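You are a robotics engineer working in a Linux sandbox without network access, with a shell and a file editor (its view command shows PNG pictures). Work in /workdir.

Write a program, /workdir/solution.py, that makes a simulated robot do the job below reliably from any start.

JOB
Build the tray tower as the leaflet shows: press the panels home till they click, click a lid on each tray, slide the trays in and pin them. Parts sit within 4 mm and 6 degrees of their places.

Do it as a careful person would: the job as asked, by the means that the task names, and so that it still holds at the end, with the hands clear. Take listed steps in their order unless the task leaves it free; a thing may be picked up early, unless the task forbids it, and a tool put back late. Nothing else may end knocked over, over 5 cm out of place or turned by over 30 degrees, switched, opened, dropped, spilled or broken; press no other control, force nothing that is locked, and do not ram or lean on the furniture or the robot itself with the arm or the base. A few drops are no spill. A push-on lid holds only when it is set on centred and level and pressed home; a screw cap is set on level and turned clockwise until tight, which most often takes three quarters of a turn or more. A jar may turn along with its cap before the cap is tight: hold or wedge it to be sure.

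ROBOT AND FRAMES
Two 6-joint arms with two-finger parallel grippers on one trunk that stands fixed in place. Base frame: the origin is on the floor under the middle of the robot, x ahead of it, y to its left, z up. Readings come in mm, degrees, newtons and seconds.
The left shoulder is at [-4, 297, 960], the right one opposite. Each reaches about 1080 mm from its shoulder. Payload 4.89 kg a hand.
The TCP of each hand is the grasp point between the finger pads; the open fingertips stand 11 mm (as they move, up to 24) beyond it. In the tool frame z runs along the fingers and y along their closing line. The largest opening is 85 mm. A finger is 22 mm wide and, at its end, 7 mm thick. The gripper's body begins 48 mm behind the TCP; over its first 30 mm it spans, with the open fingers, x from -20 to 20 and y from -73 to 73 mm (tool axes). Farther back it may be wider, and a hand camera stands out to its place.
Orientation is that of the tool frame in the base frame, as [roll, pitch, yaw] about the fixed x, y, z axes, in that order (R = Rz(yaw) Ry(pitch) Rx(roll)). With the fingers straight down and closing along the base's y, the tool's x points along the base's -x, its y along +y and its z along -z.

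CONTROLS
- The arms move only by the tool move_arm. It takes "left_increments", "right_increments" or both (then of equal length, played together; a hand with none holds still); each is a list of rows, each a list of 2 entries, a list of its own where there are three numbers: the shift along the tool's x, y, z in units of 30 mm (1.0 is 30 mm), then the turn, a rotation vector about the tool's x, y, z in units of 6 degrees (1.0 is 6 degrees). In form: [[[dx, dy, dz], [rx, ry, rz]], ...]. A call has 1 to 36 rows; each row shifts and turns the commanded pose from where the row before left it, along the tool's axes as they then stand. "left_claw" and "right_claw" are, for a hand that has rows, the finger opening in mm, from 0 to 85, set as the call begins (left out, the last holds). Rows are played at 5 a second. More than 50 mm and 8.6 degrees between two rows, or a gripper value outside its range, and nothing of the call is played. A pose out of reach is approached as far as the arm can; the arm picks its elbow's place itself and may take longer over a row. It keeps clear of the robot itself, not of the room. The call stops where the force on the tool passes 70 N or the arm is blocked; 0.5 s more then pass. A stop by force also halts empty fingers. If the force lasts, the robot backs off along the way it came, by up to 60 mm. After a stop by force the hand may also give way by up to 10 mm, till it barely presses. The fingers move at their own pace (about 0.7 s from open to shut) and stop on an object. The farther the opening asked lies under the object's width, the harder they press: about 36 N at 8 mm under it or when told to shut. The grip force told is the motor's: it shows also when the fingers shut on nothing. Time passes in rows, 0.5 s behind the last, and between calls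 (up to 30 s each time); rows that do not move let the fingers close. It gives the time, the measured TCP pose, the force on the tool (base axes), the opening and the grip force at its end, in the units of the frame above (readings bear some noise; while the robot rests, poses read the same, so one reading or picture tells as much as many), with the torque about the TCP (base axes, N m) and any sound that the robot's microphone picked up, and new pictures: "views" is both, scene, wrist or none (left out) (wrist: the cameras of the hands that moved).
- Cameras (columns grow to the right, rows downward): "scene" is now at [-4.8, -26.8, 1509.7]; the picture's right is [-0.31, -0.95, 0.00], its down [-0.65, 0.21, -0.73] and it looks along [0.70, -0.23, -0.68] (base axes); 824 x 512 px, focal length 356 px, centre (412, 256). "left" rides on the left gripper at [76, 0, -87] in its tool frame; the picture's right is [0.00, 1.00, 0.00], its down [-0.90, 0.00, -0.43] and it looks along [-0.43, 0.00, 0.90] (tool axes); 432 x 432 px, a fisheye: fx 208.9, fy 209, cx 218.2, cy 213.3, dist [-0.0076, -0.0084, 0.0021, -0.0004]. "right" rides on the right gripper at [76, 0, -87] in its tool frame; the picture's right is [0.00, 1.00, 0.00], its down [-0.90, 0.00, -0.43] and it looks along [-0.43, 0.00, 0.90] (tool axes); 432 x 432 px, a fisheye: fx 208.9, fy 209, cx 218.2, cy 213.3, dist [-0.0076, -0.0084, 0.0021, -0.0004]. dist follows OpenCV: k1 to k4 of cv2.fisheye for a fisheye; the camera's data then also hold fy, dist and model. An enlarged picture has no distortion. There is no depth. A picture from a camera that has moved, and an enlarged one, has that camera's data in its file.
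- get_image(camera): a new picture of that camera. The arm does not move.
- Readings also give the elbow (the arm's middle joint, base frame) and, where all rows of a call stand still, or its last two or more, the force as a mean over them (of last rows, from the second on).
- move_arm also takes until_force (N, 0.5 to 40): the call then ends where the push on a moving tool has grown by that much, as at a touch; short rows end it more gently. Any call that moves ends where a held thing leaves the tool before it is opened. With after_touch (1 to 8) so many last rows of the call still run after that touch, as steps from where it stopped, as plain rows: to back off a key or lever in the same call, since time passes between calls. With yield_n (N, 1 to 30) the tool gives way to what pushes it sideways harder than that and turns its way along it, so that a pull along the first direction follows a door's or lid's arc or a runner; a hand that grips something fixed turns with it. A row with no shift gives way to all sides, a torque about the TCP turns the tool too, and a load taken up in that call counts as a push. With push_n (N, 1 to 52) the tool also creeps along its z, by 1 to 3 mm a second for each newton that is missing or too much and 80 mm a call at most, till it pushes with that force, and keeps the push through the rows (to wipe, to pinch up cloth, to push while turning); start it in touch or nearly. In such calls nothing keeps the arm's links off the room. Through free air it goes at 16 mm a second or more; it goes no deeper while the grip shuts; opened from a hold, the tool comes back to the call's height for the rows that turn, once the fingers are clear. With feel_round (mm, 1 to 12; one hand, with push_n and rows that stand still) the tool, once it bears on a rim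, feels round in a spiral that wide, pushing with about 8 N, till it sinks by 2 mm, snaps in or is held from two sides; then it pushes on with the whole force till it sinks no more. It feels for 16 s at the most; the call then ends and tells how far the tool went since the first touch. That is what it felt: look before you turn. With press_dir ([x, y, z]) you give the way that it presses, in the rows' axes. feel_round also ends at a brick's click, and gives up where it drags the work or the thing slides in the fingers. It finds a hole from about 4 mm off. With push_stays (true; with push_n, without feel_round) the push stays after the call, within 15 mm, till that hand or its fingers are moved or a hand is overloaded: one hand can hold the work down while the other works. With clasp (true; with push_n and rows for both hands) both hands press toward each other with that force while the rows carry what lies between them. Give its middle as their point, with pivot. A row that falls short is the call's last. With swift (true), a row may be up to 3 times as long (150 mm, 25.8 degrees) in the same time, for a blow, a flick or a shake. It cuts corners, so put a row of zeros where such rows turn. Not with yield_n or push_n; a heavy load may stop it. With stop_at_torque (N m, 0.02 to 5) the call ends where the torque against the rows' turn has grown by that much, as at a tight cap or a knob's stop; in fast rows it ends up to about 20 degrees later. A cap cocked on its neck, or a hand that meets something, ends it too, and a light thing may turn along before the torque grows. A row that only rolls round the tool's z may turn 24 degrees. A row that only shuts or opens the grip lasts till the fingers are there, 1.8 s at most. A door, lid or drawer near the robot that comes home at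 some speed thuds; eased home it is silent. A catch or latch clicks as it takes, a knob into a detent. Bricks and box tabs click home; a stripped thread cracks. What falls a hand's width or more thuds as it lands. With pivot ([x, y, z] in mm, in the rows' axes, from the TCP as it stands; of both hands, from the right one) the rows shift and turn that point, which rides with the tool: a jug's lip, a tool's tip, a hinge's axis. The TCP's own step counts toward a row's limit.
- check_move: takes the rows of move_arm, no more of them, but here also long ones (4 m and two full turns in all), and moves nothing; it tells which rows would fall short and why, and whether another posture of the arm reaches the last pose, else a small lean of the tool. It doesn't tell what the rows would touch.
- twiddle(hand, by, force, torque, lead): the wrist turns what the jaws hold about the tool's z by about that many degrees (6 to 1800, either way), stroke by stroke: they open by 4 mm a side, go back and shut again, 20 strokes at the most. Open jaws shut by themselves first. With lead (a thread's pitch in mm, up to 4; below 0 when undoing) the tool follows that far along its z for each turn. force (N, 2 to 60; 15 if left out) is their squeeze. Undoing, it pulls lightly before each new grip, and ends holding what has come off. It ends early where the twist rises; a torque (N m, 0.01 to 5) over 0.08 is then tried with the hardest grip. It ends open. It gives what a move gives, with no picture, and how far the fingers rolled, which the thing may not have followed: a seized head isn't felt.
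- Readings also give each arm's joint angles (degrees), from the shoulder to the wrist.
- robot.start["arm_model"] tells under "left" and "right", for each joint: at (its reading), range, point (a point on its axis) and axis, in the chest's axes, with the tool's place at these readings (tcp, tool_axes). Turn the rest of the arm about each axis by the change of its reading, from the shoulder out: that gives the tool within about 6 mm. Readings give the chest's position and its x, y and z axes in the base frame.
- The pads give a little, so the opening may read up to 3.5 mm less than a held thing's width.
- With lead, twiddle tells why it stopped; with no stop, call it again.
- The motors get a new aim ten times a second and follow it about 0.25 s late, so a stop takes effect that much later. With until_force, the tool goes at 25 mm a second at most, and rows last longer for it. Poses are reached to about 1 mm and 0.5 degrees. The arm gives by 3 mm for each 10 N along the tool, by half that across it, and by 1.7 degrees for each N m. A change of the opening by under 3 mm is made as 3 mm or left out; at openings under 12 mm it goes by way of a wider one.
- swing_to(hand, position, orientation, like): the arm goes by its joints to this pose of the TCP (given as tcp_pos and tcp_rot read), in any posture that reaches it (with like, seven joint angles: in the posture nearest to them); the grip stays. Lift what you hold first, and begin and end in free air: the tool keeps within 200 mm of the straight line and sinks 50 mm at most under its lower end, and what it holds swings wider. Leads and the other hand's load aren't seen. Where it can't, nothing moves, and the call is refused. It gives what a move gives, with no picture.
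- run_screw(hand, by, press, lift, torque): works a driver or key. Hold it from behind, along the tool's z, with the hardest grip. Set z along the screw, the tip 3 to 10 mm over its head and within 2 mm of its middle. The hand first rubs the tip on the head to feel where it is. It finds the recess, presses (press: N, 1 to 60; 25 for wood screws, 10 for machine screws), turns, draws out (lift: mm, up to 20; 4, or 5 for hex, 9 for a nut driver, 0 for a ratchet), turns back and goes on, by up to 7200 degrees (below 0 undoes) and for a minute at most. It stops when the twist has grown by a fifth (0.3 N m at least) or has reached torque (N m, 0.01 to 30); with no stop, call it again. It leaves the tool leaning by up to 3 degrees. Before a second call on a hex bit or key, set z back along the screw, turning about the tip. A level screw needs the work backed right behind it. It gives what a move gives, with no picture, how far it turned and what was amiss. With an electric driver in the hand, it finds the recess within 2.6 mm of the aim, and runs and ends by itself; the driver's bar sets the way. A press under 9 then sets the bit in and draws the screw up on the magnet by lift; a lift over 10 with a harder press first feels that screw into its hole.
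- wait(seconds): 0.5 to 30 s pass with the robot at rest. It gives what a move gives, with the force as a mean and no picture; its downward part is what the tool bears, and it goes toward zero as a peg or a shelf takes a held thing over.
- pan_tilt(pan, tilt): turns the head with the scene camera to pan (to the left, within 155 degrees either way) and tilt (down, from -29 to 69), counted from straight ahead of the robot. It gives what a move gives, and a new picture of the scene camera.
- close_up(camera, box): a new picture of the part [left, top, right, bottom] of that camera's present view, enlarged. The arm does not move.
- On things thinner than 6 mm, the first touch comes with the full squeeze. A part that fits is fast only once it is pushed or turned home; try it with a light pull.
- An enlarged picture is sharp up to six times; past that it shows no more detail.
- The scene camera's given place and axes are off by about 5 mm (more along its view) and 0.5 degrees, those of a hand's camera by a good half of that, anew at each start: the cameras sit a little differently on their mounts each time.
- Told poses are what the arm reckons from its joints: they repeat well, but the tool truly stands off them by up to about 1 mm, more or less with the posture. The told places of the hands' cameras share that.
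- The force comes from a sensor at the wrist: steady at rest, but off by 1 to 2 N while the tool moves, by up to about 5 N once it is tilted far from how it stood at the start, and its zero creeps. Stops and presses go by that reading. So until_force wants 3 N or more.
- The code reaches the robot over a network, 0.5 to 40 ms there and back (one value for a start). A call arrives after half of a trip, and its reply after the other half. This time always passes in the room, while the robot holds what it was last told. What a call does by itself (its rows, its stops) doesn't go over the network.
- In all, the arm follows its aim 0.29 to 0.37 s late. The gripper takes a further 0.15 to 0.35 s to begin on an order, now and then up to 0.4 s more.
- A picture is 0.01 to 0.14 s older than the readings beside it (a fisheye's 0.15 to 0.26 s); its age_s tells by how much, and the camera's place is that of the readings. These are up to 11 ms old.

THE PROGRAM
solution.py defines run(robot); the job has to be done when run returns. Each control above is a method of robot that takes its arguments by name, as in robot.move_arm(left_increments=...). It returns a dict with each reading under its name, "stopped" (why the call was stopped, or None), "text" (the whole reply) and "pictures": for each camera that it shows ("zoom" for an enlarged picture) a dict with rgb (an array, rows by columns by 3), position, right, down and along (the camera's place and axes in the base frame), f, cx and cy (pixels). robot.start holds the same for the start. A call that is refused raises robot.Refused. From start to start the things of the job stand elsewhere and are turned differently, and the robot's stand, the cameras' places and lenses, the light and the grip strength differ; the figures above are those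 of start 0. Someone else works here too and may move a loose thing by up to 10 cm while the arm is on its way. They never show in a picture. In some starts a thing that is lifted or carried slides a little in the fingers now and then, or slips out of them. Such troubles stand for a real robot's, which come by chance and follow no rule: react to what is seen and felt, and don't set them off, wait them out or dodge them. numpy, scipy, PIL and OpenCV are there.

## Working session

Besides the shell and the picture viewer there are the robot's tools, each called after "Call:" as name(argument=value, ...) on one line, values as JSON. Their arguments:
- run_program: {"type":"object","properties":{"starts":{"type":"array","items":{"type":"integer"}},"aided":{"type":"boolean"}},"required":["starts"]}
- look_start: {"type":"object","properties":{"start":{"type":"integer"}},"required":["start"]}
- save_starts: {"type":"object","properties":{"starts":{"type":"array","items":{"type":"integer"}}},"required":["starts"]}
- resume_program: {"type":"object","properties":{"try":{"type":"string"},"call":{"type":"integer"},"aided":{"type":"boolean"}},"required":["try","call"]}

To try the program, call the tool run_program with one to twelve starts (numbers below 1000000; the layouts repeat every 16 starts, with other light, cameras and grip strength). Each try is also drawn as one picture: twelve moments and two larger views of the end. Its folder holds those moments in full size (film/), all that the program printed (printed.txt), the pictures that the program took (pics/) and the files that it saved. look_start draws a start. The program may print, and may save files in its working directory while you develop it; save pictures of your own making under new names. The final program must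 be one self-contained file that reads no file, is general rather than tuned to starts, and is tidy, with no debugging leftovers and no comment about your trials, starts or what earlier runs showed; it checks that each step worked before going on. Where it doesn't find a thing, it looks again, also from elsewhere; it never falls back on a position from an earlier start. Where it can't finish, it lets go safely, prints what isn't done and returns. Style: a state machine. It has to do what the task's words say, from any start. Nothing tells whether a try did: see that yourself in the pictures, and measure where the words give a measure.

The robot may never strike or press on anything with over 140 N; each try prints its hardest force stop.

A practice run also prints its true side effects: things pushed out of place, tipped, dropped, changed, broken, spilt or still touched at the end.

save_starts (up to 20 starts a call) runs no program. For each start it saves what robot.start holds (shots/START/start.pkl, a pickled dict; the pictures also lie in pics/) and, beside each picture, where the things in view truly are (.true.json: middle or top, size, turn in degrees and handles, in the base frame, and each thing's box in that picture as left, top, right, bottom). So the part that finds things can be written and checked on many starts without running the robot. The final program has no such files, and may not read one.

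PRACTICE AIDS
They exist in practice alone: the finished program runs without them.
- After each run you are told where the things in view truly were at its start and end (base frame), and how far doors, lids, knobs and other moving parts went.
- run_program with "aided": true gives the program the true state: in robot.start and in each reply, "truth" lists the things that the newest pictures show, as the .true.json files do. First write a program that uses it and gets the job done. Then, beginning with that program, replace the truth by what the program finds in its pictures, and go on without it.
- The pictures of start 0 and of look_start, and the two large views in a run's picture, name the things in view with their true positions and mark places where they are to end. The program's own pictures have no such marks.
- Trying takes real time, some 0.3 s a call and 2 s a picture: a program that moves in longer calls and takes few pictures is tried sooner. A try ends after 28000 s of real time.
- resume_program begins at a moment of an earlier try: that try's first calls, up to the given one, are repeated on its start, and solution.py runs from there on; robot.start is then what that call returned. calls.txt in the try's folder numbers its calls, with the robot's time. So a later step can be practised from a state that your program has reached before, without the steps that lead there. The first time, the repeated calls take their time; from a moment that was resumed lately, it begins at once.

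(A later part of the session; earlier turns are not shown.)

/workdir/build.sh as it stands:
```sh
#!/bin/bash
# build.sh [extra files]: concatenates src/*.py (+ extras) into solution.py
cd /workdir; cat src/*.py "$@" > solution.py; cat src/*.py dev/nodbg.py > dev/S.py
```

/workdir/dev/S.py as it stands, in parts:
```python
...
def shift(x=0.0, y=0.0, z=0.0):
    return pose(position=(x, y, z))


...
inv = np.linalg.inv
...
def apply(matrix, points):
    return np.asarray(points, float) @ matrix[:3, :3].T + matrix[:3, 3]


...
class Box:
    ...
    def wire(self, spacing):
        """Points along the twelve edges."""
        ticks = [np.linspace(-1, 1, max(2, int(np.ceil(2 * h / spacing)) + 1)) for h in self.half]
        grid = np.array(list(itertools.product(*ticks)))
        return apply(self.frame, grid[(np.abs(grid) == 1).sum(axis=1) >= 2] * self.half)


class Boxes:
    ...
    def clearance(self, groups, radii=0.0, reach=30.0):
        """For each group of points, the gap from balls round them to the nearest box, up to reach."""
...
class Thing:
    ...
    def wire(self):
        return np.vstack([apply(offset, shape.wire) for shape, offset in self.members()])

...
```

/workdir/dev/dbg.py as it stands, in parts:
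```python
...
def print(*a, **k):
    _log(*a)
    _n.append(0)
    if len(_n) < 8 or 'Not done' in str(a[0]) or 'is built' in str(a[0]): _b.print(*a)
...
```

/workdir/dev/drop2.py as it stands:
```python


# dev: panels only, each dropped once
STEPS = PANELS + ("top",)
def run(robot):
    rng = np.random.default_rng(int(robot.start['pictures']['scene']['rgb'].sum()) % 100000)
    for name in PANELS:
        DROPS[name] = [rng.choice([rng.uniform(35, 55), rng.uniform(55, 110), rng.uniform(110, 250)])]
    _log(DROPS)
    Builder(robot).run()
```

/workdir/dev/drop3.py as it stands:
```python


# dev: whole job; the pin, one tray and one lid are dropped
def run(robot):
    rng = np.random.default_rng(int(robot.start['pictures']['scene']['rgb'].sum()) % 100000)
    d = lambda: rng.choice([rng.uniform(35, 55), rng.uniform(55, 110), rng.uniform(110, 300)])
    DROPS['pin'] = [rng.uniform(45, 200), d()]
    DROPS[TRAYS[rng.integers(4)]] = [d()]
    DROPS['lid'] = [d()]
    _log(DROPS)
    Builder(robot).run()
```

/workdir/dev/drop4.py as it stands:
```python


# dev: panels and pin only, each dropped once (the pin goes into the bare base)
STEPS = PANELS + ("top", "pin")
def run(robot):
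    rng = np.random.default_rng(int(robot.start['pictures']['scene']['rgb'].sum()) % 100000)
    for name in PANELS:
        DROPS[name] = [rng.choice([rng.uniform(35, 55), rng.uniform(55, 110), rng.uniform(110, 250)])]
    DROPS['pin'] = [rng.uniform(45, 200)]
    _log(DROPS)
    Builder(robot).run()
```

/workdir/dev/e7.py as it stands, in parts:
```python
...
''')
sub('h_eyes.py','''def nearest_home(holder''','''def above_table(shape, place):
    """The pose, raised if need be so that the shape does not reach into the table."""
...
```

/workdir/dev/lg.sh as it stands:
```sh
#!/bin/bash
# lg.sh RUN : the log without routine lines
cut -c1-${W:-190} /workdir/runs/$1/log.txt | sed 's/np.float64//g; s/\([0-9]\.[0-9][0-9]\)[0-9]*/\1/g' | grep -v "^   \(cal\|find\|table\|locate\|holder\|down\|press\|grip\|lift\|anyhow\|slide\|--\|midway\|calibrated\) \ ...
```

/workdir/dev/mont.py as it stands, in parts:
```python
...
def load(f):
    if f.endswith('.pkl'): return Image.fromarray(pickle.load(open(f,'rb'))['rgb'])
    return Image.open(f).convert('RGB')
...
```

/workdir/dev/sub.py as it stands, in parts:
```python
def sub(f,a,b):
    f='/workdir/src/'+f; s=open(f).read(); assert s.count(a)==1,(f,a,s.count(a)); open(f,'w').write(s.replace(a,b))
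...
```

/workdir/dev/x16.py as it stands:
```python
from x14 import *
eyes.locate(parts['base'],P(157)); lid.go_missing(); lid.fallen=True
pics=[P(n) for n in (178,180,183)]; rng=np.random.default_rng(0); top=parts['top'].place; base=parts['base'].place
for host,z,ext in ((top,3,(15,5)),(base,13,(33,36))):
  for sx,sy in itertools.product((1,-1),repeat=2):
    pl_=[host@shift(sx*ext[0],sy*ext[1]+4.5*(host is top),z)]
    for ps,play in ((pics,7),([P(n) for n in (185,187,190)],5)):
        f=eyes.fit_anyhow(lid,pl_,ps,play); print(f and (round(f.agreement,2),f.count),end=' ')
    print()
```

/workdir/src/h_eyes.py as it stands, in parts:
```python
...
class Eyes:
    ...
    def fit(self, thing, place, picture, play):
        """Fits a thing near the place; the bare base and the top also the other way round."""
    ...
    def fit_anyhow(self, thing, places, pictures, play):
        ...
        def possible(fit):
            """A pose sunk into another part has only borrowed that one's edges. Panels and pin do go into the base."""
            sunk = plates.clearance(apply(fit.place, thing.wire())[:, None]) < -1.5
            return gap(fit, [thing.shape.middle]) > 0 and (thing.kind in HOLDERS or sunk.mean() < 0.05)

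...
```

```bash
cd /workdir/dev && python3 - <<'E'
from sub import *
sub('h_eyes.py','sunk = plates.clearance(apply(fit.place, thing.wire())[:, None]) < -1.5','sunk = plates.clearance(apply(shift(z=2) @ fit.place, thing.wire())[:, None]) < -1.5')
E
cd .. && ./build.sh dev/dbg.py && cd dev && python3 x16.py; cat drop.py toss.py drop1.py | head -70
```

```text
None None 
None None 
(np.float64(0.51), 148) None 
None None 
None None 
None None 
None None 
None None 


# dev: induced drops.  DROPS: name -> list of path lengths (mm) after which the thing is let go
DROPS = {}
_play = Hand.play
def _dplay(self, path, gap=None, still=1, free=True, **o):
    path = list(path)
    if self.load is not getattr(self, '_held', None):
        self._held, self._way = self.load, 0.0
        key = self.load and (self.load.name if self.load.name in DROPS else self.load.kind)
        self._limit = DROPS[key].pop(0) if DROPS.get(key) else None
    if self.load and self._limit is not None and gap is None:
        last = self.aim
        for i, tool in enumerate(path):
            self._way += np.linalg.norm(tool[:3, 3] - last[:3, 3]); last = tool
            if self._way > self._limit:
                if i > 1: _play(self, path[:i - 1], still=0, free=False)
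                w = self.gap
                _play(self, path[max(i - 1, 0):i + 3], gap=w + 5, still=2)
                _play(self, [], gap=0)
                _log('   DROP', self.load.name, self._limit, self.place[:3, 3])
                self._limit = None
                return 'the held thing left the tool (induced)'
    return _play(self, path, gap, still, free, **o)
Hand.play = _dplay


# dev: overturns flat parts on purpose, then lets the program right them
STEPS = ("green",)
MOST_TRIES = 14
def _tip(yaw, far, tilt, thing):
    side = turn("z", yaw); T = side @ shift(x=far) @ turn("y", tilt) @ shift(x=-far) @ inv(side)
    return shift(z=-apply(T, thing.wire())[:, 2].min()) @ T
class Tosser(Builder):
    def plan(self):
        if self.hand.load or self.lost() or self.room.fallen():
            return Builder.plan(self)
        if self.last: _log('RIGHTED', self.last, self.link.reading['clock'])
        if not self.todo:
            return State.FINISH
        self.tries.clear()
        name, how = self.last = self.todo.pop(0)
        thing = self.parts[name]
        tips = {'edge': [_tip(y, 27, 88, thing) for y in (0, 180)],
                'over': [_tip(y, 44, 100, thing) for y in (90, -90)],
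                'side': [_tip(y, 27, 104, thing) for y in (0, 180)]}[how]
        holds = [(h, g._replace(tipped=T)) for _, h, g in self.planner.holds(thing, State.LAY) for T in tips
                 if h is self.hand and not g.askew and (T @ g.tool)[2, 2] < -0.4 and self.planner.pick_margin(h, thing, g) > 2]
        spots = list(itertools.islice(self.planner.free_spots(thing, FACING), 1500))
        others = Boxes(self.room.boxes(thing.family()))
        spots = [p for p in spots if others.clearance(apply(p, thing.wire())[None], 0, 60)[0] > 45] + spots[:100]
        for i in self.rng.permutation(len(spots))[:300]:
            for h, g in holds:
                seat = table_seat(shift(z=12 * (how != 'edge')) @ spots[i], g)
                m = Move(thing, seat, h, g)
                if self.planner.seat_margin(h, thing, g, seat) > 2 and self.planner.has_way(m):
                    _log('TOSS', name, how); self.move, self.misses = m, 0
                    return State.PICK
        _log('NOTOSS', name, how, len(holds)); self.last = None
        return State.PLAN
_res = Planner.rescues
Planner.rescues = lambda self, thing, seats, least: _res(self, thing, [], least)
def run(robot):
    b = Tosser(robot); b.last = None
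    b.rng = np.random.default_rng(int(robot.start['pictures']['scene']['rgb'].sum()) % 100000)
    b.todo = list(TOSSES)
    b.run()
TOSSES = [('lid 2', 'side'), ('lid 2', 'side'), ('lid 2', 'side'), ('lid 3', 'side'), ('lid 3', 'side'), ('top', 'side'), ('top', 'side')]
```

```bash
cd /workdir && tail -n 3 dev/drop2.py dev/drop3.py dev/drop4.py; printf "DROPS = {'lid': [150, None, 330, None], 'top': [260], 'yellow': [200], 'pin': [300]}\n" > dev/drop5.py; ./build.sh dev/dbg.py dev/drop.py dev/drop5.py
```

```text
==> dev/drop2.py <==
        DROPS[name] = [rng.choice([rng.uniform(35, 55), rng.uniform(55, 110), rng.uniform(110, 250)])]
    _log(DROPS)
    Builder(robot).run()

==> dev/drop3.py <==
    DROPS['lid'] = [d()]
    _log(DROPS)
    Builder(robot).run()

==> dev/drop4.py <==
    DROPS['pin'] = [rng.uniform(45, 200)]
    _log(DROPS)
    Builder(robot).run()
```

Call:
run_program(starts=[305,307,401], aided=false)

```text
start 305: the program ran to its end; ended at 955 s after 593 calls; force stops 0; side effects: none; picture: runs/050_start305/film.png
truly, at the start (base frame, mm): tower base middle [639.0, 518.0, 749.0], turned -39.0 degrees; green drill tray middle [752.0, 204.0, 747.0], turned -53.0 degrees; yellow drill tray middle [606.0, 316.0, 747.0], turned 149.0 degrees; red drill tray middle [786.0, 77.0, 747.0], turned -31.0 degrees; blue drill tray middle [698.0, 286.0, 747.0], turned -41.0 degrees; locking pin middle [349.0, 574.0, 815.0], turned -17.0 degrees; teal tower side middle [447.0, 773.0, 822.0], turned -53.0 degrees; tower back middle [496.0, 707.0, 822.0], turned -53.0 degrees; purple tower side middle [546.0, 641.0, 822.0], turned -53.0 degrees; tower top middle [459.0, 407.0, 754.0], turned -49.0 degrees; tray lid middle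 [894.0, 333.0, 747.0], turned -29.0 degrees; tray lid middle [738.0, 452.0, 747.0], turned -38.0 degrees; tray lid middle [980.0, 287.0, 747.0], turned 138.0 degrees; tray lid middle [807.0, 398.0, 747.0], turned -49.0 degrees; roof knob middle [233.0, 986.0, 770.0], turned -45.0 degrees; panel rack middle [496.0, 707.0, 749.0], turned -53.0 degrees
truly, at the end (base frame, mm): tower base middle [641.0, 521.0, 749.0], turned -39.0 degrees; green drill tray middle [638.0, 518.0, 769.0], turned -39.0 degrees; yellow drill tray middle [637.0, 518.0, 801.0], turned -39.0 degrees; red drill tray middle [638.0, 517.0, 833.0], turned -40.0 degrees; blue drill tray middle [638.0, 517.0, 865.0], turned -40.0 degrees; locking pin middle [607.0, 479.0, 818.0], turned -119.0 degrees; teal tower side middle [625.0, 547.0, 822.0], turned -39.0 degrees; tower back middle [678.0, 566.0, 822.0], turned -39.0 degrees; purple tower side middle [669.0, 511.0, 822.0], turned -39.0 degrees; tower top middle [650.0, 532.0, 904.0], turned -39.0 degrees; tray lid middle [647.0, 530.0, 813.0], turned 141.0 degrees; tray lid middle [647.0, 528.0, 877.0], turned 140.0 degrees; tray lid middle [648.0, 529.0, 845.0], turned 140.0 degrees; tray lid middle [647.0, 530.0, 781.0], turned -39.0 degrees
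carry: the left hand was stopped on its way: the held thing left the tool (induced)
carry: the left hand was stopped on its way: the held thing left the tool (induced)
carry: the left hand was stopped on its way: the held thing left the tool (induced)
carry: the left hand was stopped on its way: the held thing left the tool (induced)
carry: the left hand was stopped on its way: the held thing left the tool (induced)
The tray tower is built and pinned.

start 307: the program ran to its end; ended at 1108 s after 691 calls; force stops 0; side effects: none; picture: runs/050_start307/film.png
truly, at the start (base frame, mm): tower base middle [748.0, -346.0, 749.0], turned -84.0 degrees; green drill tray middle [613.0, -580.0, 747.0], turned -86.0 degrees; yellow drill tray middle [583.0, -417.0, 747.0], turned -15.0 degrees; red drill tray middle [701.0, -729.0, 747.0], turned -74.0 degrees; blue drill tray middle [554.0, -700.0, 747.0], turned -9.0 degrees; locking pin middle [689.0, -82.0, 815.0], turned -62.0 degrees; teal tower side middle [808.0, -63.0, 822.0], turned -82.0 degrees; tower back middle [819.0, -145.0, 822.0], turned -82.0 degrees; purple tower side middle [830.0, -227.0, 822.0], turned -82.0 degrees; tower top middle [582.0, -188.0, 754.0], turned 6.0 degrees; tray lid middle [830.0, -553.0, 747.0], turned -69.0 degrees; tray lid middle [832.0, -461.0, 747.0], turned -85.0 degrees; tray lid middle [842.0, -681.0, 747.0], turned -60.0 degrees; tray lid middle [691.0, -470.0, 747.0], turned -79.0 degrees; pin block middle [689.0, -82.0, 762.0], turned -62.0 degrees; panel rack middle [819.0, -145.0, 749.0], turned -82.0 degrees
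truly, at the end (base frame, mm): tower base middle [754.0, -346.0, 749.0], turned -85.0 degrees; green drill tray middle [750.0, -346.0, 769.0], turned -84.0 degrees; yellow drill tray middle [749.0, -347.0, 801.0], turned -85.0 degrees; red drill tray middle [748.0, -346.0, 833.0], turned -84.0 degrees; blue drill tray middle [748.0, -347.0, 865.0], turned -84.0 degrees; locking pin middle [700.0, -351.0, 818.0], turned -129.0 degrees; teal tower side middle [761.0, -317.0, 822.0], turned -85.0 degrees; tower back middle [812.0, -341.0, 822.0], turned -84.0 degrees; purple tower side middle [767.0, -373.0, 822.0], turned -85.0 degrees; tower top middle [768.0, -345.0, 904.0], turned -85.0 degrees; tray lid middle [763.0, -345.0, 877.0], turned 96.0 degrees; tray lid middle [764.0, -345.0, 813.0], turned -85.0 degrees; tray lid middle [763.0, -345.0, 845.0], turned -84.0 degrees; tray lid middle [764.0, -344.0, 781.0], turned -84.0 degrees
carry: the right hand was stopped on its way: the held thing left the tool (induced)
carry: the right hand was stopped on its way: the held thing left the tool (induced)
carry: the right hand was stopped on its way: the held thing left the tool (induced)
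carry: the right hand was stopped on its way: the held thing left the tool (induced)
carry: the right hand was stopped on its way: the held thing left the tool (induced)
The tray tower is built and pinned.

start 401: the program ran to its end; ended at 1817 s after 838 calls; force stops 0; side effects: none; picture: runs/050_start401/film.png
truly, at the start (base frame, mm): tower base middle [639.0, 518.0, 749.0], turned -39.0 degrees; green drill tray middle [752.0, 204.0, 747.0], turned -53.0 degrees; yellow drill tray middle [606.0, 316.0, 747.0], turned 149.0 degrees; red drill tray middle [786.0, 77.0, 747.0], turned -31.0 degrees; blue drill tray middle [698.0, 286.0, 747.0], turned -41.0 degrees; locking pin middle [349.0, 574.0, 815.0], turned -17.0 degrees; teal tower side middle [447.0, 773.0, 822.0], turned -53.0 degrees; tower back middle [496.0, 707.0, 822.0], turned -53.0 degrees; purple tower side middle [546.0, 641.0, 822.0], turned -53.0 degrees; tower top middle [459.0, 407.0, 754.0], turned -49.0 degrees; tray lid middle [894.0, 333.0, 747.0], turned -29.0 degrees; tray lid middle [738.0, 452.0, 747.0], turned -38.0 degrees; tray lid middle [980.0, 287.0, 747.0], turned 138.0 degrees; tray lid middle [807.0, 398.0, 747.0], turned -49.0 degrees; pin block middle [349.0, 574.0, 762.0], turned -17.0 degrees; panel rack middle [496.0, 707.0, 749.0], turned -53.0 degrees
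truly, at the end (base frame, mm): tower base middle [641.0, 521.0, 749.0], turned -40.0 degrees; green drill tray middle [639.0, 518.0, 769.0], turned -40.0 degrees; yellow drill tray middle [639.0, 518.0, 801.0], turned -40.0 degrees; red drill tray middle [638.0, 518.0, 833.0], turned -40.0 degrees; blue drill tray middle [698.0, 286.0, 747.0], turned -41.0 degrees; locking pin middle [349.0, 574.0, 815.0], turned -17.0 degrees; teal tower side middle [626.0, 547.0, 822.0], turned -40.0 degrees; tower back middle [679.0, 566.0, 822.0], turned -40.0 degrees; purple tower side middle [670.0, 510.0, 822.0], turned -40.0 degrees; tower top middle [651.0, 532.0, 904.0], turned -40.0 degrees; tray lid middle [647.0, 530.0, 845.0], turned 140.0 degrees; tray lid middle [93.0, -181.0, 53.0], turned 96.0 degrees
carry: the left hand was stopped on its way: the held thing left the tool (induced)
carry: the left hand was stopped on its way: the held thing left the tool (induced)
pick: the fingers meet something on their way down to the lid 2
carry: the left hand was stopped on its way: the held thing left the tool (induced)
pick: the lid 3 is not where it was
search: cannot find: lid 3
Not done: blue, pin
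```

```bash
cd /workdir && W=170 dev/lg.sh 050_start401 | grep -v "^   \(lag\|home\|load\|tray\|rehome\)\|heard: snap" | head -60; python3 - <<'E'
import pickle,numpy as np
T=pickle.load(open('/workdir/dev/stat1.pkl','rb'))[0]
import re
for l in open('/workdir/runs/050_start401/log.txt'):
    if 'DROP' in l:
        v=np.array([float(x) for x in l[l.index('[')+1:l.index(']')].split()]); print(l.strip(),(np.linalg.inv(T)@np.r_[v,1]).round())
E
```

```text
   move back base left (0, 6.0, 24, 0.0, False, (0, 0, 10), None) 30.00 30.00 
   move purple base left (0, 6.0, 24, 0.0, False, (0, 0, 10), None) 30.00 30.00 
   move teal base left (0, 6.0, 24, 0.0, False, (0, 0, 10), None) 26.86 30.00 
   move top base left (0, 14, 31, 0.0, False, (0, 0, 10), None) 30.00 24.00 
     * move_arm None ['heard: thud']
   DROP top 260 [593.2 494.1 970.9]
carry: the left hand was stopped on its way: the held thing left the tool (induced)
   move top base left (0, 14, 31, 0.0, False, (0, 0, 10), None) 30.00 24.00 
   move lid 2 green left (0, 12, 29, 0.0, False, (0, 0, 10), None) 30.00 20.00 
   DROP lid 2 150 [823.3 260.2 851.7]
carry: the left hand was stopped on its way: the held thing left the tool (induced)
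   move lid 2 green left (0, 12, 29, 0.0, False, (0, 0, 10), None) 18.67 20.00 
pick: the fingers meet something on their way down to the lid 2
   move lid 2 green left (10, 12, 29, 1.0, False, (0, 0, 10), None) 19.86 20.00 
   move green base left (25, 26, 40, 3.5, False, (0, 0, 10), None) 21.68 16.00 
   move lid 3 yellow left (0, 12, 29, 0.0, False, (0, 0, 10), None) 26.78 20.00 
   DROP lid 3 330 [566.6 247.9 856.2]
carry: the left hand was stopped on its way: the held thing left the tool (induced)
   move yellow None left (0, 26, 40, 1.0, False, (0, 0, 10), None) 13.84 16.00 
     * move_arm None ['heard: thud']
   move lid 3 yellow left (0, 12, 29, 0.0, False, (0, 0, 10), None) 30.00 20.00 
pick: the lid 3 is not where it was
   hunt lid 3 ((0.05), 336, array([564.75, 251.51, 747.84]), (0.75)) #60.0
   hunt lid 3 ((0.29), 221, array([630.02, 532.52, 906.39]), (153.27)) #64.0
   hunt lid 3 ((0.06), 258, array([551.44, 254.75, 741.1 ]), (173.58)) #67.0
   hunt lid 3 ((0.10), 149, array([558.51, 271.25, 727.64]), (168.31)) #70.1
   hunt lid 3 ((0.43), 299, array([661.18, 520.56, 908.38]), (14.54)) #75.0
   hunt lid 3 ((0.20), 87, array([557.22, 261.4 , 733.18]), (171.41)) #78.0
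   hunt lid 3 None 
search: cannot find: lid 3
   hunt lid 3 ((1.0), 103, array([740.63, 453.91, 736.68]), (173.30)) #85.0
   examine lid 3 3 None 
   hunt lid 3 ((0.07), 320, array([564.01, 258.87, 746.6 ]), (0.67)) #89.0
   hunt lid 3 ((0.73), 189, array([742.19, 450.98, 768.02]), (162.25)) #92.0
   examine lid 3 3 None 
   hunt lid 3 ((0.08), 159, array([558.44, 270.41, 728.5 ]), (168.82)) #95.1
   hunt lid 3 ((0.41), 302, array([658.74, 517.41, 909.4 ]), (16.36)) #100.0
   hunt lid 3 ((0.31), 93, array([567.04, 254.23, 749.86]), (12.27)) #103.0
   hunt lid 3 ((0.54), 101, array([638.91, 544.79, 904.34]), (122.89)) #108.0
search: cannot find: lid 3
   hunt lid 3 ((0.53), 171, array([606.59, 458.45, 784.54]), (60.02)) #111.0
   hunt lid 3 ((0.37), 211, array([629.38, 533.69, 904.81]), (165.62)) #115.0
   hunt lid 3 ((0.07), 258, array([548.82, 256.25, 739.22]), (173.03)) #118.0
   hunt lid 3 ((0.13), 136, array([572.61, 271.27, 730.62]), (170.74)) #121.1
   hunt lid 3 ((0.40), 206, array([663.36, 521.26, 904.69]), (152.81)) #126.0
   hunt lid 3 ((0.98), 136, array([980.11, 287.2 , 738.33]), (171.96)) #129.0
   examine lid 3 3 ((1.0), 141, array([979.71, 287.83, 739.  ]), (175.76)) #130.0
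   move lid 4 yellow left (0, 36, 53, 2.0, False, (0, 0, 10), None) 15.33 20.00 
   move yellow base left (15, 26, 40, 2.5, False, (0, 0, 10), None) 17.58 16.00 
   move lid 1 red left (20, 36, 53, 4.0, False, (0, 0, 10), None) -1.28 12.45 
   move red None left (30, 36, 53, 6.0, False, (0, 0, 10), None) 17.62 30.00 
   move red base left (15, 26, 40, 2.5, False, (0, 0, 10), None) 13.34 16.00 
   noplan p161
plan: no hand gets at the blue part
   hunt lid 3 None 
   hunt lid 3 ((0.38), 212, array([629.06, 538.1 , 910.82]), (38.72)) #168.0
   hunt lid 3 ((0.0), 174, array([977.39, 280.71, 734.02]), (175.76)) #171.0
   hunt lid 3 ((0.45), 148, array([578.53, 522.75, 765.91]), (110.11)) #174.1
   hunt lid 3 ((0.0), 86, array([984.94, 283.21, 740.88]), (175.76)) #179.0
   hunt lid 3 ((0.0), 238, array([983.79, 274.24, 749.3 ]), (176.51)) #182.0
DROP top 260 [593.2 494.1 970.9] [221. 470. 231.   1.]
DROP lid 2 150 [823.3 260.2 851.7] [218. 142. 112.   1.]
DROP lid 3 330 [566.6 247.9 856.2] [ 28. 315. 117.   1.]
```

```bash
cd /workdir && ls && wc -l src/*.py && cat src/h_eyes.py
```

```text
build.sh
dev
m0.png
m1.png
pics
runs
shots
solution.py
src
src_ctx10
src_ctx12
src_ctx13
src_ctx7
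src_ctx9
start0
t.py
tab.py
   156 src/a_geometry.py
   246 src/b_parts.py
   202 src/c_vision.py
    88 src/d_arm.py
   299 src/e_survey.py
   419 src/f_motion.py
   427 src/g_plan.py
   360 src/h_eyes.py
   465 src/i_builder.py
  2662 total


# ---------------------------------------------------------------- keeping track of things

SURE = 0.6           # the share of a part's edges that has to show where it is expected
EXACT = 1.5          # the doubt that a close look leaves at the most
HAND_DOUBT = 6.0
SCENE_DOUBT = 20.0
OVERVIEWS = [(yaw, pitch, distance) for distance in (340, 420) for pitch in (10, 25, 40, 55)
             for yaw in (0, 35, -35, 80, -80)]
SIDES = ((0, 15), (80, 28), (-80, 28), (0, 42), (40, 20), (-40, 20), (120, 15), (-120, 15))
FLIPS = (EYE, turn("x", 180), turn("y", 180), turn("z", 180))
TRAY_VIEWS = list(itertools.product((0, 40, -40, 90, -90), (0, 12, 25), (195, 250)))
FRONT_VIEWS = list(itertools.product((0, 25, -25, 60, -60), (18, 30, 42), (300, 350, 400)))


class Sight(Enum):
    THERE = auto()
    DOUBTFUL = auto()
    GONE = auto()
    HIDDEN = auto()


def verdict(fit, least=20):
    if fit.silhouette < least:
        return Sight.HIDDEN
    return Sight.THERE if fit.match > SURE else Sight.DOUBTFUL if fit.match > 0.42 else Sight.GONE


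def above_table(shape, place):
    """The pose, raised if need be so that the shape does not reach into the table."""
    return shift(z=max(0.0, TABLE_HEIGHT - apply(place, shape.points)[:, 2].min())) @ place


def nearest_home(holder, part, place):
    """The pose of a part in its holder that is turned the most like the place."""
    return min(holder_seats(holder, part.kind), key=lambda seat: difference(seat.place(), place)[1]).offset


class Eyes:
    """Finds the things with the three cameras and keeps their places up to date."""

    def __init__(self, link, room, parts, hands):
        self.link, self.room, self.parts, self.hands = link, room, parts, hands
        self.base = parts["base"]
        self.scene_lens = Picture(link.robot.start["pictures"]["scene"])
        self.looks = Counter()   # by hand and spot

    def scene_picture(self, data, grow=8.0):
        """A picture of the head's camera, in which the arms, grown by so many mm, hide what is behind them."""
        boxes = [box.placed(hand.place, 8) for hand in self.hands for box in gripper_boxes(hand.gap)]
        balls = np.vstack([hand.arm.solve(hand.place)[2] + (0, 0, 0, grow) for hand in self.hands])
        return Picture(data, EYE, boxes, balls)

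    def work_area(self):
        """Points that span the part of the table that the arms can reach."""
        return apply(self.room.table.place, list(itertools.product(
            np.linspace(0, 560, 8), np.linspace(0, TABLE_SIZE[1], 10), (0, 130))))

    def find_table(self):
        """Finds the table and with it the wall, with all cameras at once: the arms may hide its edges from one."""
        self.scene_lens = scene = self.scene_picture(self.link.picture("scene", None, None), grow=30)
        views, ahead = [hand.picture() for hand in self.hands], scene.frame[:3, 2]
        place, score = find_table([scene] + views, np.degrees(np.arctan2(ahead[1], ahead[0])) + 15)
        debug("table", score)
        if score < 0.85:
            raise Setback("the table is not in view")
        fit = Fit(self.room.table.members(), place, scene, (16, 16, 4, 0.2, 0.2, 2), more_pictures=views)
        self.room.table.put(levelled(fit.place))
        self.room.table.doubt = SCENE_DOUBT

    def scan_scene(self):
        leaflet = apply(self.room.table.place, [(640, 250, 280), (640, 750, 280)])
        data = self.link.picture("scene", self.scene_lens, np.vstack([self.work_area(), leaflet]))
        for thing in self.room.missing():
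            self.find(thing, self.scene_picture(data), SCENE_DOUBT)

    def find(self, thing, picture, doubt):
        """Looks all over the table for a thing that should stand on it."""
        if thing.kind in HOLDERS or (thing.kind in LOOSE and thing.losses > 1):
            return
        finder = Finder(picture, self.room.table.place, self.room.boxes(thing.family(), 2))
        place = finder.find(thing.members(), thing.last, swing=35 if thing.kind == "leaflet" else 180)
        debug("find", thing.name, None if place is None else (place[:2, 3], heading(place)))
        if place is not None:
            thing.put(place)
            thing.doubt, thing.fallen = doubt, False

    def fit(self, thing, place, picture, play):
        """Fits a thing near the place; the bare base and the top also the other way round."""
        blockers = self.room.boxes(thing.family(), 1)
        fit = Fit(thing.members(), place, picture, play, blockers, shift(*thing.middle) if thing.fallen else None)
        if thing.kind in NEARLY_SYMMETRIC and not thing.children and not thing.fallen:
            turned = Fit(thing.members(), fit.place @ NEARLY_SYMMETRIC[thing.kind], picture, play, blockers)
            if turned.count > 100 and turned.agreement > fit.agreement + 0.08:
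                return turned
        return fit

    def locate(self, thing, picture, reach=10.0, refine=True, least=20):
        """Measures a thing near where it should stand. Keeps a result that is clearly new or, to refine, exact."""
        reach += thing.doubt
        place = thing.place if thing.fallen else levelled(thing.place)
        fit = self.fit(thing, place, picture, (reach, reach, 1.5, 0.1, 0.1, 2 + reach / 3))
        if thing.fallen:
            near = self.fit(thing, place, picture, (2.5, 2.5, 2.5, 1, 1, 1))
            fit = near if near.match > fit.match - 0.05 else fit
        debug("locate", thing.name, to_twist(inv(thing.place) @ fit.place)[[0, 1, 2, 5]], fit.quality, fit.agreement, fit.silhouette, fit.spread[[0, 1, 5]], fit=fit)
        doubt = 3 * fit.spread[:2].max()
        distance, angle = difference(thing.place, fit.place)
        moved = distance > doubt + thing.doubt + (2.5 if refine else 7) or angle > 90
        if verdict(fit) is Sight.THERE and (moved or (refine and doubt < max(thing.doubt, EXACT))):
            thing.put(above_table(thing.shape, fit.place) if thing.fallen else fit.place)
            thing.doubt = doubt if doubt > EXACT else 0.0
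        return verdict(fit, least)

    def check_holder(self, holder, picture, wanted=None):
        """Notes which parts have left the rack or the block, or have fallen back in. The wanted one has to show."""
        bare = Fit([(holder.shape, EYE)], holder.place, picture, (10, 10, 1.5, 0.1, 0.1, 5),
                   self.room.boxes([holder], 1))
        strays = [part for part in self.room.missing() if HOLDERS.get(part.kind) == holder.kind]
        for part in holder.children + strays if verdict(bare) is Sight.THERE else ():
            home = nearest_home(holder, part, part.place if part.known else part.last)
            upright, leaning = (Fit([(SHAPES[part.kind], EYE)], bare.place @ home, picture, play,
                                    self.room.boxes([part], 1))
                                for play in ((1, 1, 1, 0.2, 0.2, 1), (1.5, 1.5, 1, 1.5, 4, 1)))
            fit = leaning if leaning.match > upright.match + 0.15 else upright
            debug("holder" if part.known else "rehome", part.name, upright.match, leaning.match, fit.silhouette, to_twist(inv(bare.place @ home) @ fit.place), fit=fit)
            needed, least = (SURE, 20) if part is wanted else (0.3, 60)
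            if not part.known:
                if fit.match > 0.8 and fit.silhouette > 50:
                    part.put(home, holder)
                    part.fallen, part.doubt = False, 0.0
            elif fit.match < needed and fit.silhouette >= least:
                part.go_missing()
            elif part is wanted:
                part.put(home if fit is upright else inv(bare.place) @ fit.place, holder)

    def see_load(self, hand, picture, droop=8):
        """Measures how the held thing sits in the fingers. It counts as having slid only where that shows clearly.

        droop is the angle by which it may have swung down under its own weight.
        """
        load, pads = hand.load, hand.place @ shift(*hand.pinch)
        down = -pads[2, :3] * (1, 0, 1)
        blockers = self.room.boxes(load.family(), 1)
        searches = [(0.92, (0, 5))] if load.fallen else [(0.92, (0, 5, 10, -5, -10)), (0.75, (15, 20, 25))]
        stiffness = 0.003 if load.fallen else 0.02
        tilts = np.copysign(1, np.cross(apply(inv(pads), load.middle), down)[1]) * np.arange(-8, droop + 1, 4)

        def attempt(drop, tilt, play):
            start = pads @ shift(*(drop * down)) @ turn("y", tilt) @ inv(pads) @ load.place
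            return Fit(load.members(), start, picture, play, blockers, hand.place)

        def clearness(fit):
            return 0.6 * fit.telling + 0.4 * fit.agreement

        def mark(fit):
            twist = to_twist(inv(pads) @ fit.place @ inv(load.place) @ pads)
            drop = twist[:3] @ down
            way = max(drop, -1.5 * drop) + 2.5 * np.linalg.norm(twist[:3] - drop * down)
            return (clearness(fit) - 0.012 * way - stiffness * abs(twist[4]) - 0.02 * (fit is not firm)
                    - 0.3 * (fit.count < firm.count / 3))

        fit = firm = attempt(0, 0, (1.5, 0.7, 1.5, 0.4, 1, 0.4))
        for enough, drops in searches:
            if clearness(fit) < enough:
                fit = max([fit] + [attempt(drop, tilt, (2, 0.7, 3, 0.4, 2.5, 0.4)) for drop in drops for tilt in tilts],
                          key=mark)
        debug("load", load.name, "firm" if fit is firm else "slid", to_twist(inv(hand.place) @ fit.place @ inv(load.offset)), clearness(firm), clearness(fit), fit.agreement, fit.count, fit=fit, held=(hand.place, load.offset))
        if fit.count < 20:
            return Sight.HIDDEN
        if fit.agreement < 0.45:
            return Sight.DOUBTFUL
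        load.put(inv(hand.place) @ fit.place, hand)
        return Sight.THERE

    def see_tray(self, tray, picture):
        """Measures how far a tray has gone into the tower."""
        fit = Fit(tray.members(), tray.place, picture, (1, 14, 0.5, 0.1, 0.3, 1), self.room.boxes(tray.family(), 0.5))
        debug("tray", tray.name, to_twist(inv(tray.place) @ fit.place), fit.quality, fit.agreement, fit.count, fit.spread[:3], fit=fit)
        if fit.count > 20 and fit.agreement > 0.5:
            tray.put(tray.offset @ shift(y=to_twist(inv(tray.place) @ fit.place)[1]), tray.parent)

    def tower_picture(self, hand):
        """A picture of the tower from above its front, where nothing in the hand hides it."""
        if not hand.face(apply(self.base.place, (0, -50, 30)), FRONT_VIEWS, heading(self.base.place) + 90):
            raise Setback(f"the {hand.name} camera gets no view of the tower's front")
        return hand.picture(apply(self.base.place, self.base.wire()))

    def tray_picture(self, hand, tray, bearing):
        """A picture of a tray from where the lid in the hand does not hide it, or None."""
        if hand.face(tray.middle, TRAY_VIEWS, bearing, CAMERA_TILT):
            return hand.picture(apply(tray.place, tray.wire()))
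        return None

    def tower_gives_way(self, hand):
        """Whether the tower shows farther back than it stood, as when a tray pushes it along."""
        base = self.base
        picture, blockers = hand.picture(apply(base.place, base.wire())), self.room.boxes(base.family(), 1)
        stays, gone = (Fit(base.members(), base.place @ shift(y=back), picture, (1.5, play, 0.5, 0.1, 0.1, 1.5),
                           blockers) for back, play in ((0, 2.5), (25, 4)))
        debug("midway", "base", to_twist(inv(base.place) @ stays.place), stays.match, stays.count, to_twist(inv(base.place) @ gone.place)[1], gone.match, gone.count, fit=stays)
        return gone.match > stays.match + 0.12 and gone.count > 50

    def look_over(self, hand, point):
        """Checks all that the hand's camera shows round a point, from a new side each time; finds what is missing."""
        spot = hand.name, round(point[0] / 120), round(point[1] / 120)
        first = 3 * self.looks[spot] % len(OVERVIEWS)
        self.looks[spot] += 1
        if not hand.face(np.r_[point[:2], TABLE_HEIGHT], OVERVIEWS[first:] + OVERVIEWS[:first]):
            return
        picture = hand.picture()
        if hand.calibrated:
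            self.check_holders(picture)
            strays = any(thing.kind in HOLDERS for thing in self.room.missing())   # they may lie on anything
            for thing in self.room.standing() + [self.room.table]:
                if thing.kind in ("leaflet", "table"):
                    if thing.doubt:
                        self.locate(thing, picture, 0)
                elif picture.scale(thing.place[:3, 3]) > 0.38:
                    if self.locate(thing, picture, refine=not thing.fallen, least=45) is Sight.GONE and not strays:
                        thing.go_missing()
        for thing in self.room.missing():
            self.find(thing, picture, HAND_DOUBT)

    def check_holders(self, picture):
        for holder in (self.parts["rack"], self.parts["block"]):
            if holder.known and picture.scale(holder.place[:3, 3]) > 0.38:
                self.check_holder(holder, picture)

    def circle(self, hand, point, distances):
        """Takes the hand's camera round a point, and yields at each view that it gets to."""
        for yaw, pitch in SIDES:
            if hand.face(point, [(yaw, pitch + more, distance) for distance in distances for more in (0, 12, -12)]):
                yield

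    def fit_anyhow(self, thing, places, pictures, play):
        """The best fit of a fallen thing near the places, any way round but if in doubt as it was; or None."""
        blockers, body = self.room.boxes(thing.family()), thing.shape.boxes[0].frame
        plates = Boxes(self.room.boxes(thing.family() + [other for other in self.room.things
                                                        if other.kind not in ("base", "top", "lid")]))
        starts = [place @ body @ flip @ inv(body) for place in places for flip in FLIPS]
        fits = [Fit(thing.members(), start, pictures[0], [play] * 6, blockers, start @ body, pictures[1:])
                for start in starts if thing.kind not in PANELS or slant(start) < 150]
        debug("anyhow", thing.name, sorted([(round(fit.agreement, 2), fit.count, i) for i, fit in enumerate(fits)], key=lambda t: -t[1] * (t[0] - .5))[:5])

        def gap(fit, points):
            return Boxes(blockers).clearance(apply(fit.place, points)[None])[0]

        def possible(fit):
            """A pose sunk into another part has only borrowed that one's edges. Panels and pin do go into the base."""
            sunk = plates.clearance(apply(shift(z=2) @ fit.place, thing.wire())[:, None]) < -1.5
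            return gap(fit, [thing.shape.middle]) > 0 and (thing.kind in HOLDERS or sunk.mean() < 0.05)

        def mark(fit):
            afloat = min(apply(fit.place, thing.wire())[:, 2].min() - TABLE_HEIGHT, gap(fit, thing.wire()))
            turned = difference(thing.last, fit.place)[1]
            return fit.count * (fit.agreement - 0.5 - 0.0003 * turned - 0.022 * np.clip(afloat - 1, 0, 8))

        return max((fit for fit in fits if fit.count > 60 and possible(fit)), key=mark, default=None)

    def likely_places(self, thing, pictures):
        """Where a fallen thing may be: where its colours show, under where it was, in its holder or in the tower."""
        leaflet = self.parts["leaflet"]
        swarm = (PinSwarm if thing.kind == "pin" else Swarm)(
            thing.members(), pictures, self.room.table.place, self.room.boxes([leaflet], 3),
            leaflet.boxes(10) if leaflet.known else [])
        drops = np.arange(0, thing.last[2, 3] - TABLE_HEIGHT + 12, 14)
        places = swarm.poses(4) + [shift(z=-drop) @ thing.last for drop in drops]
        for host, seats in ((self.parts.get(HOLDERS.get(thing.kind)), IN_HOLDER), (self.base, IN_TOWER)):
            if thing.kind in seats and host.known:
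                places.append(host.place @ seats[thing.kind])
        return places

    def hunt(self, hand, point):
        """Looks round a point for parts that have gone missing and may lie anyhow, even on each other."""
        views = self.circle(hand, np.r_[point[:2], TABLE_HEIGHT], (330, 400))
        pictures = [hand.picture() for _ in itertools.islice(views, 3)]
        for picture in pictures:
            self.check_holders(picture)
        strays = [thing for thing in self.room.missing() if thing.kind in LOOSE and thing.last is not None]
        for thing in strays + strays[:-1] if len(pictures) > 1 else ():
            if not thing.known:
                thing.fallen = True
                fit = self.fit_anyhow(thing, self.likely_places(thing, pictures), pictures, 7)
                debug("hunt", thing.name, fit and (fit.agreement, fit.count, apply(fit.place, thing.shape.middle), slant(fit.place)), fit=fit)
                if fit and fit.agreement > 0.55:
                    thing.put(fit.place)
                    self.examine(hand, thing)

    def examine(self, hand, thing):
        """Measures a fallen thing in close views from several sides; it is missing again if they do not bear it out."""
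        thing.doubt = HAND_DOUBT
        pictures = [hand.picture(apply(thing.place, thing.wire()))
                    for _ in itertools.islice(self.circle(hand, thing.middle, (230, 300, 380, 460)), 3)]
        fit = self.fit_anyhow(thing, [thing.place], pictures, 5) if pictures else None
        debug("examine", thing.name, len(pictures), fit and (fit.agreement, fit.count, apply(fit.place, thing.shape.middle), slant(fit.place)), fit=fit, held=fit and (fit.place, EYE))
        if fit is None or fit.agreement < 0.65:
            thing.put(None)
            return
        place, thing.doubt = above_table(thing.shape, fit.place), 0.0
        if thing.kind == "pin":   # it is round: its x is taken to point up
            place = place @ turn("z", np.degrees(np.arctan2(place[2, 1], place[2, 0])))
        thing.put(place)
        if slant(place) < 6:
            self.note_landing(thing)

    def note_landing(self, thing):
        """Notes whether a thing that has landed upright stands on the table, in its holder or in the tower."""
        place, holder = thing.place, self.parts.get(HOLDERS.get(thing.kind))
        if not holder and abs(place[2, 3] - TABLE_HEIGHT) < 2.5 and slant(place) < 4:
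            thing.put(levelled(place))
            thing.fallen = False
        elif holder and holder.known and difference(holder.place @ IN_HOLDER[thing.kind], place)[0] < 5:
            thing.put(nearest_home(holder, thing, place), holder)
            thing.fallen = False
        elif thing.kind in TRAYS + ("pin",) and self.base.known:
            x, y, z = apply(inv(self.base.place @ IN_TOWER[thing.kind]), place[:3, 3])
            if max(abs(x), abs(z), y) < 5 and y > (-5 if thing.kind == "pin" else TRAY_ENTRY + 30):
                thing.put(IN_TOWER[thing.kind] @ shift(y=y), self.base)
                thing.fallen, thing.fitted = False, thing.kind == "pin"

    def calibrate(self, hand):
        """Works out how the hand's camera sits on its mount, from views of the base from all sides."""
        base, sights = self.base, []
        middle = apply(base.place, (0, 0, BASE_HEIGHT))
        for _ in self.circle(hand, middle, (250, 320, 400)):
            picture = hand.picture(apply(base.place, base.wire()))
            sight, play = unit(middle - picture.eye), (base.doubt + 8, base.doubt + 8, 5, 1, 1, 5)
            fit = max((self.fit(base, shift(*(depth * sight)) @ base.place, picture, play) for depth in (0, 7, -7)),
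                      key=lambda fit: fit.match)
            debug("cal", fit.quality, fit.agreement, fit.count, fit=fit)
            if verdict(fit) is Sight.THERE and fit.match > 0.8:
                if difference(base.place, fit.place)[1] > 90:
                    sights = []
                sights.append((picture.told, inv(picture.told) @ fit.place @ shift(z=BASE_HEIGHT)))
                base.put(levelled(fit.place))
                base.doubt = HAND_DOUBT
            if len(sights) == 5:
                break
        if len(sights) < 3:
            if hand.other.calibrated:
                hand.usable = False
            else:
                base.go_missing()
            raise Setback(f"the {hand.name} camera has too few views of the base")

        def misfit(values):
            seen = base.place @ flat(*values[6:]) @ shift(z=BASE_HEIGHT)
            misses = [to_twist(inv(seen) @ camera @ from_twist(values[:6]) @ sight) / (0.3, 0.3, 0.3, 0.15, 0.15, 0.1)
                      for camera, sight in sights]
            return np.r_[np.ravel(misses), values[:6] / (3, 3, 3, 0.3, 0.3, 0.3), values[8]]

        solution = least_squares(misfit, np.zeros(10))
        debug("calibrated", hand.name, solution.x, np.abs(solution.fun).max())
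        if np.abs(solution.fun).max() > 6:
            raise Setback(f"the {hand.name} camera's views of the base do not agree")
        hand.correction, hand.calibrated = from_twist(solution.x[:6]), True
        base.put(base.place @ flat(*solution.x[6:]))
        base.doubt = 0.0
```

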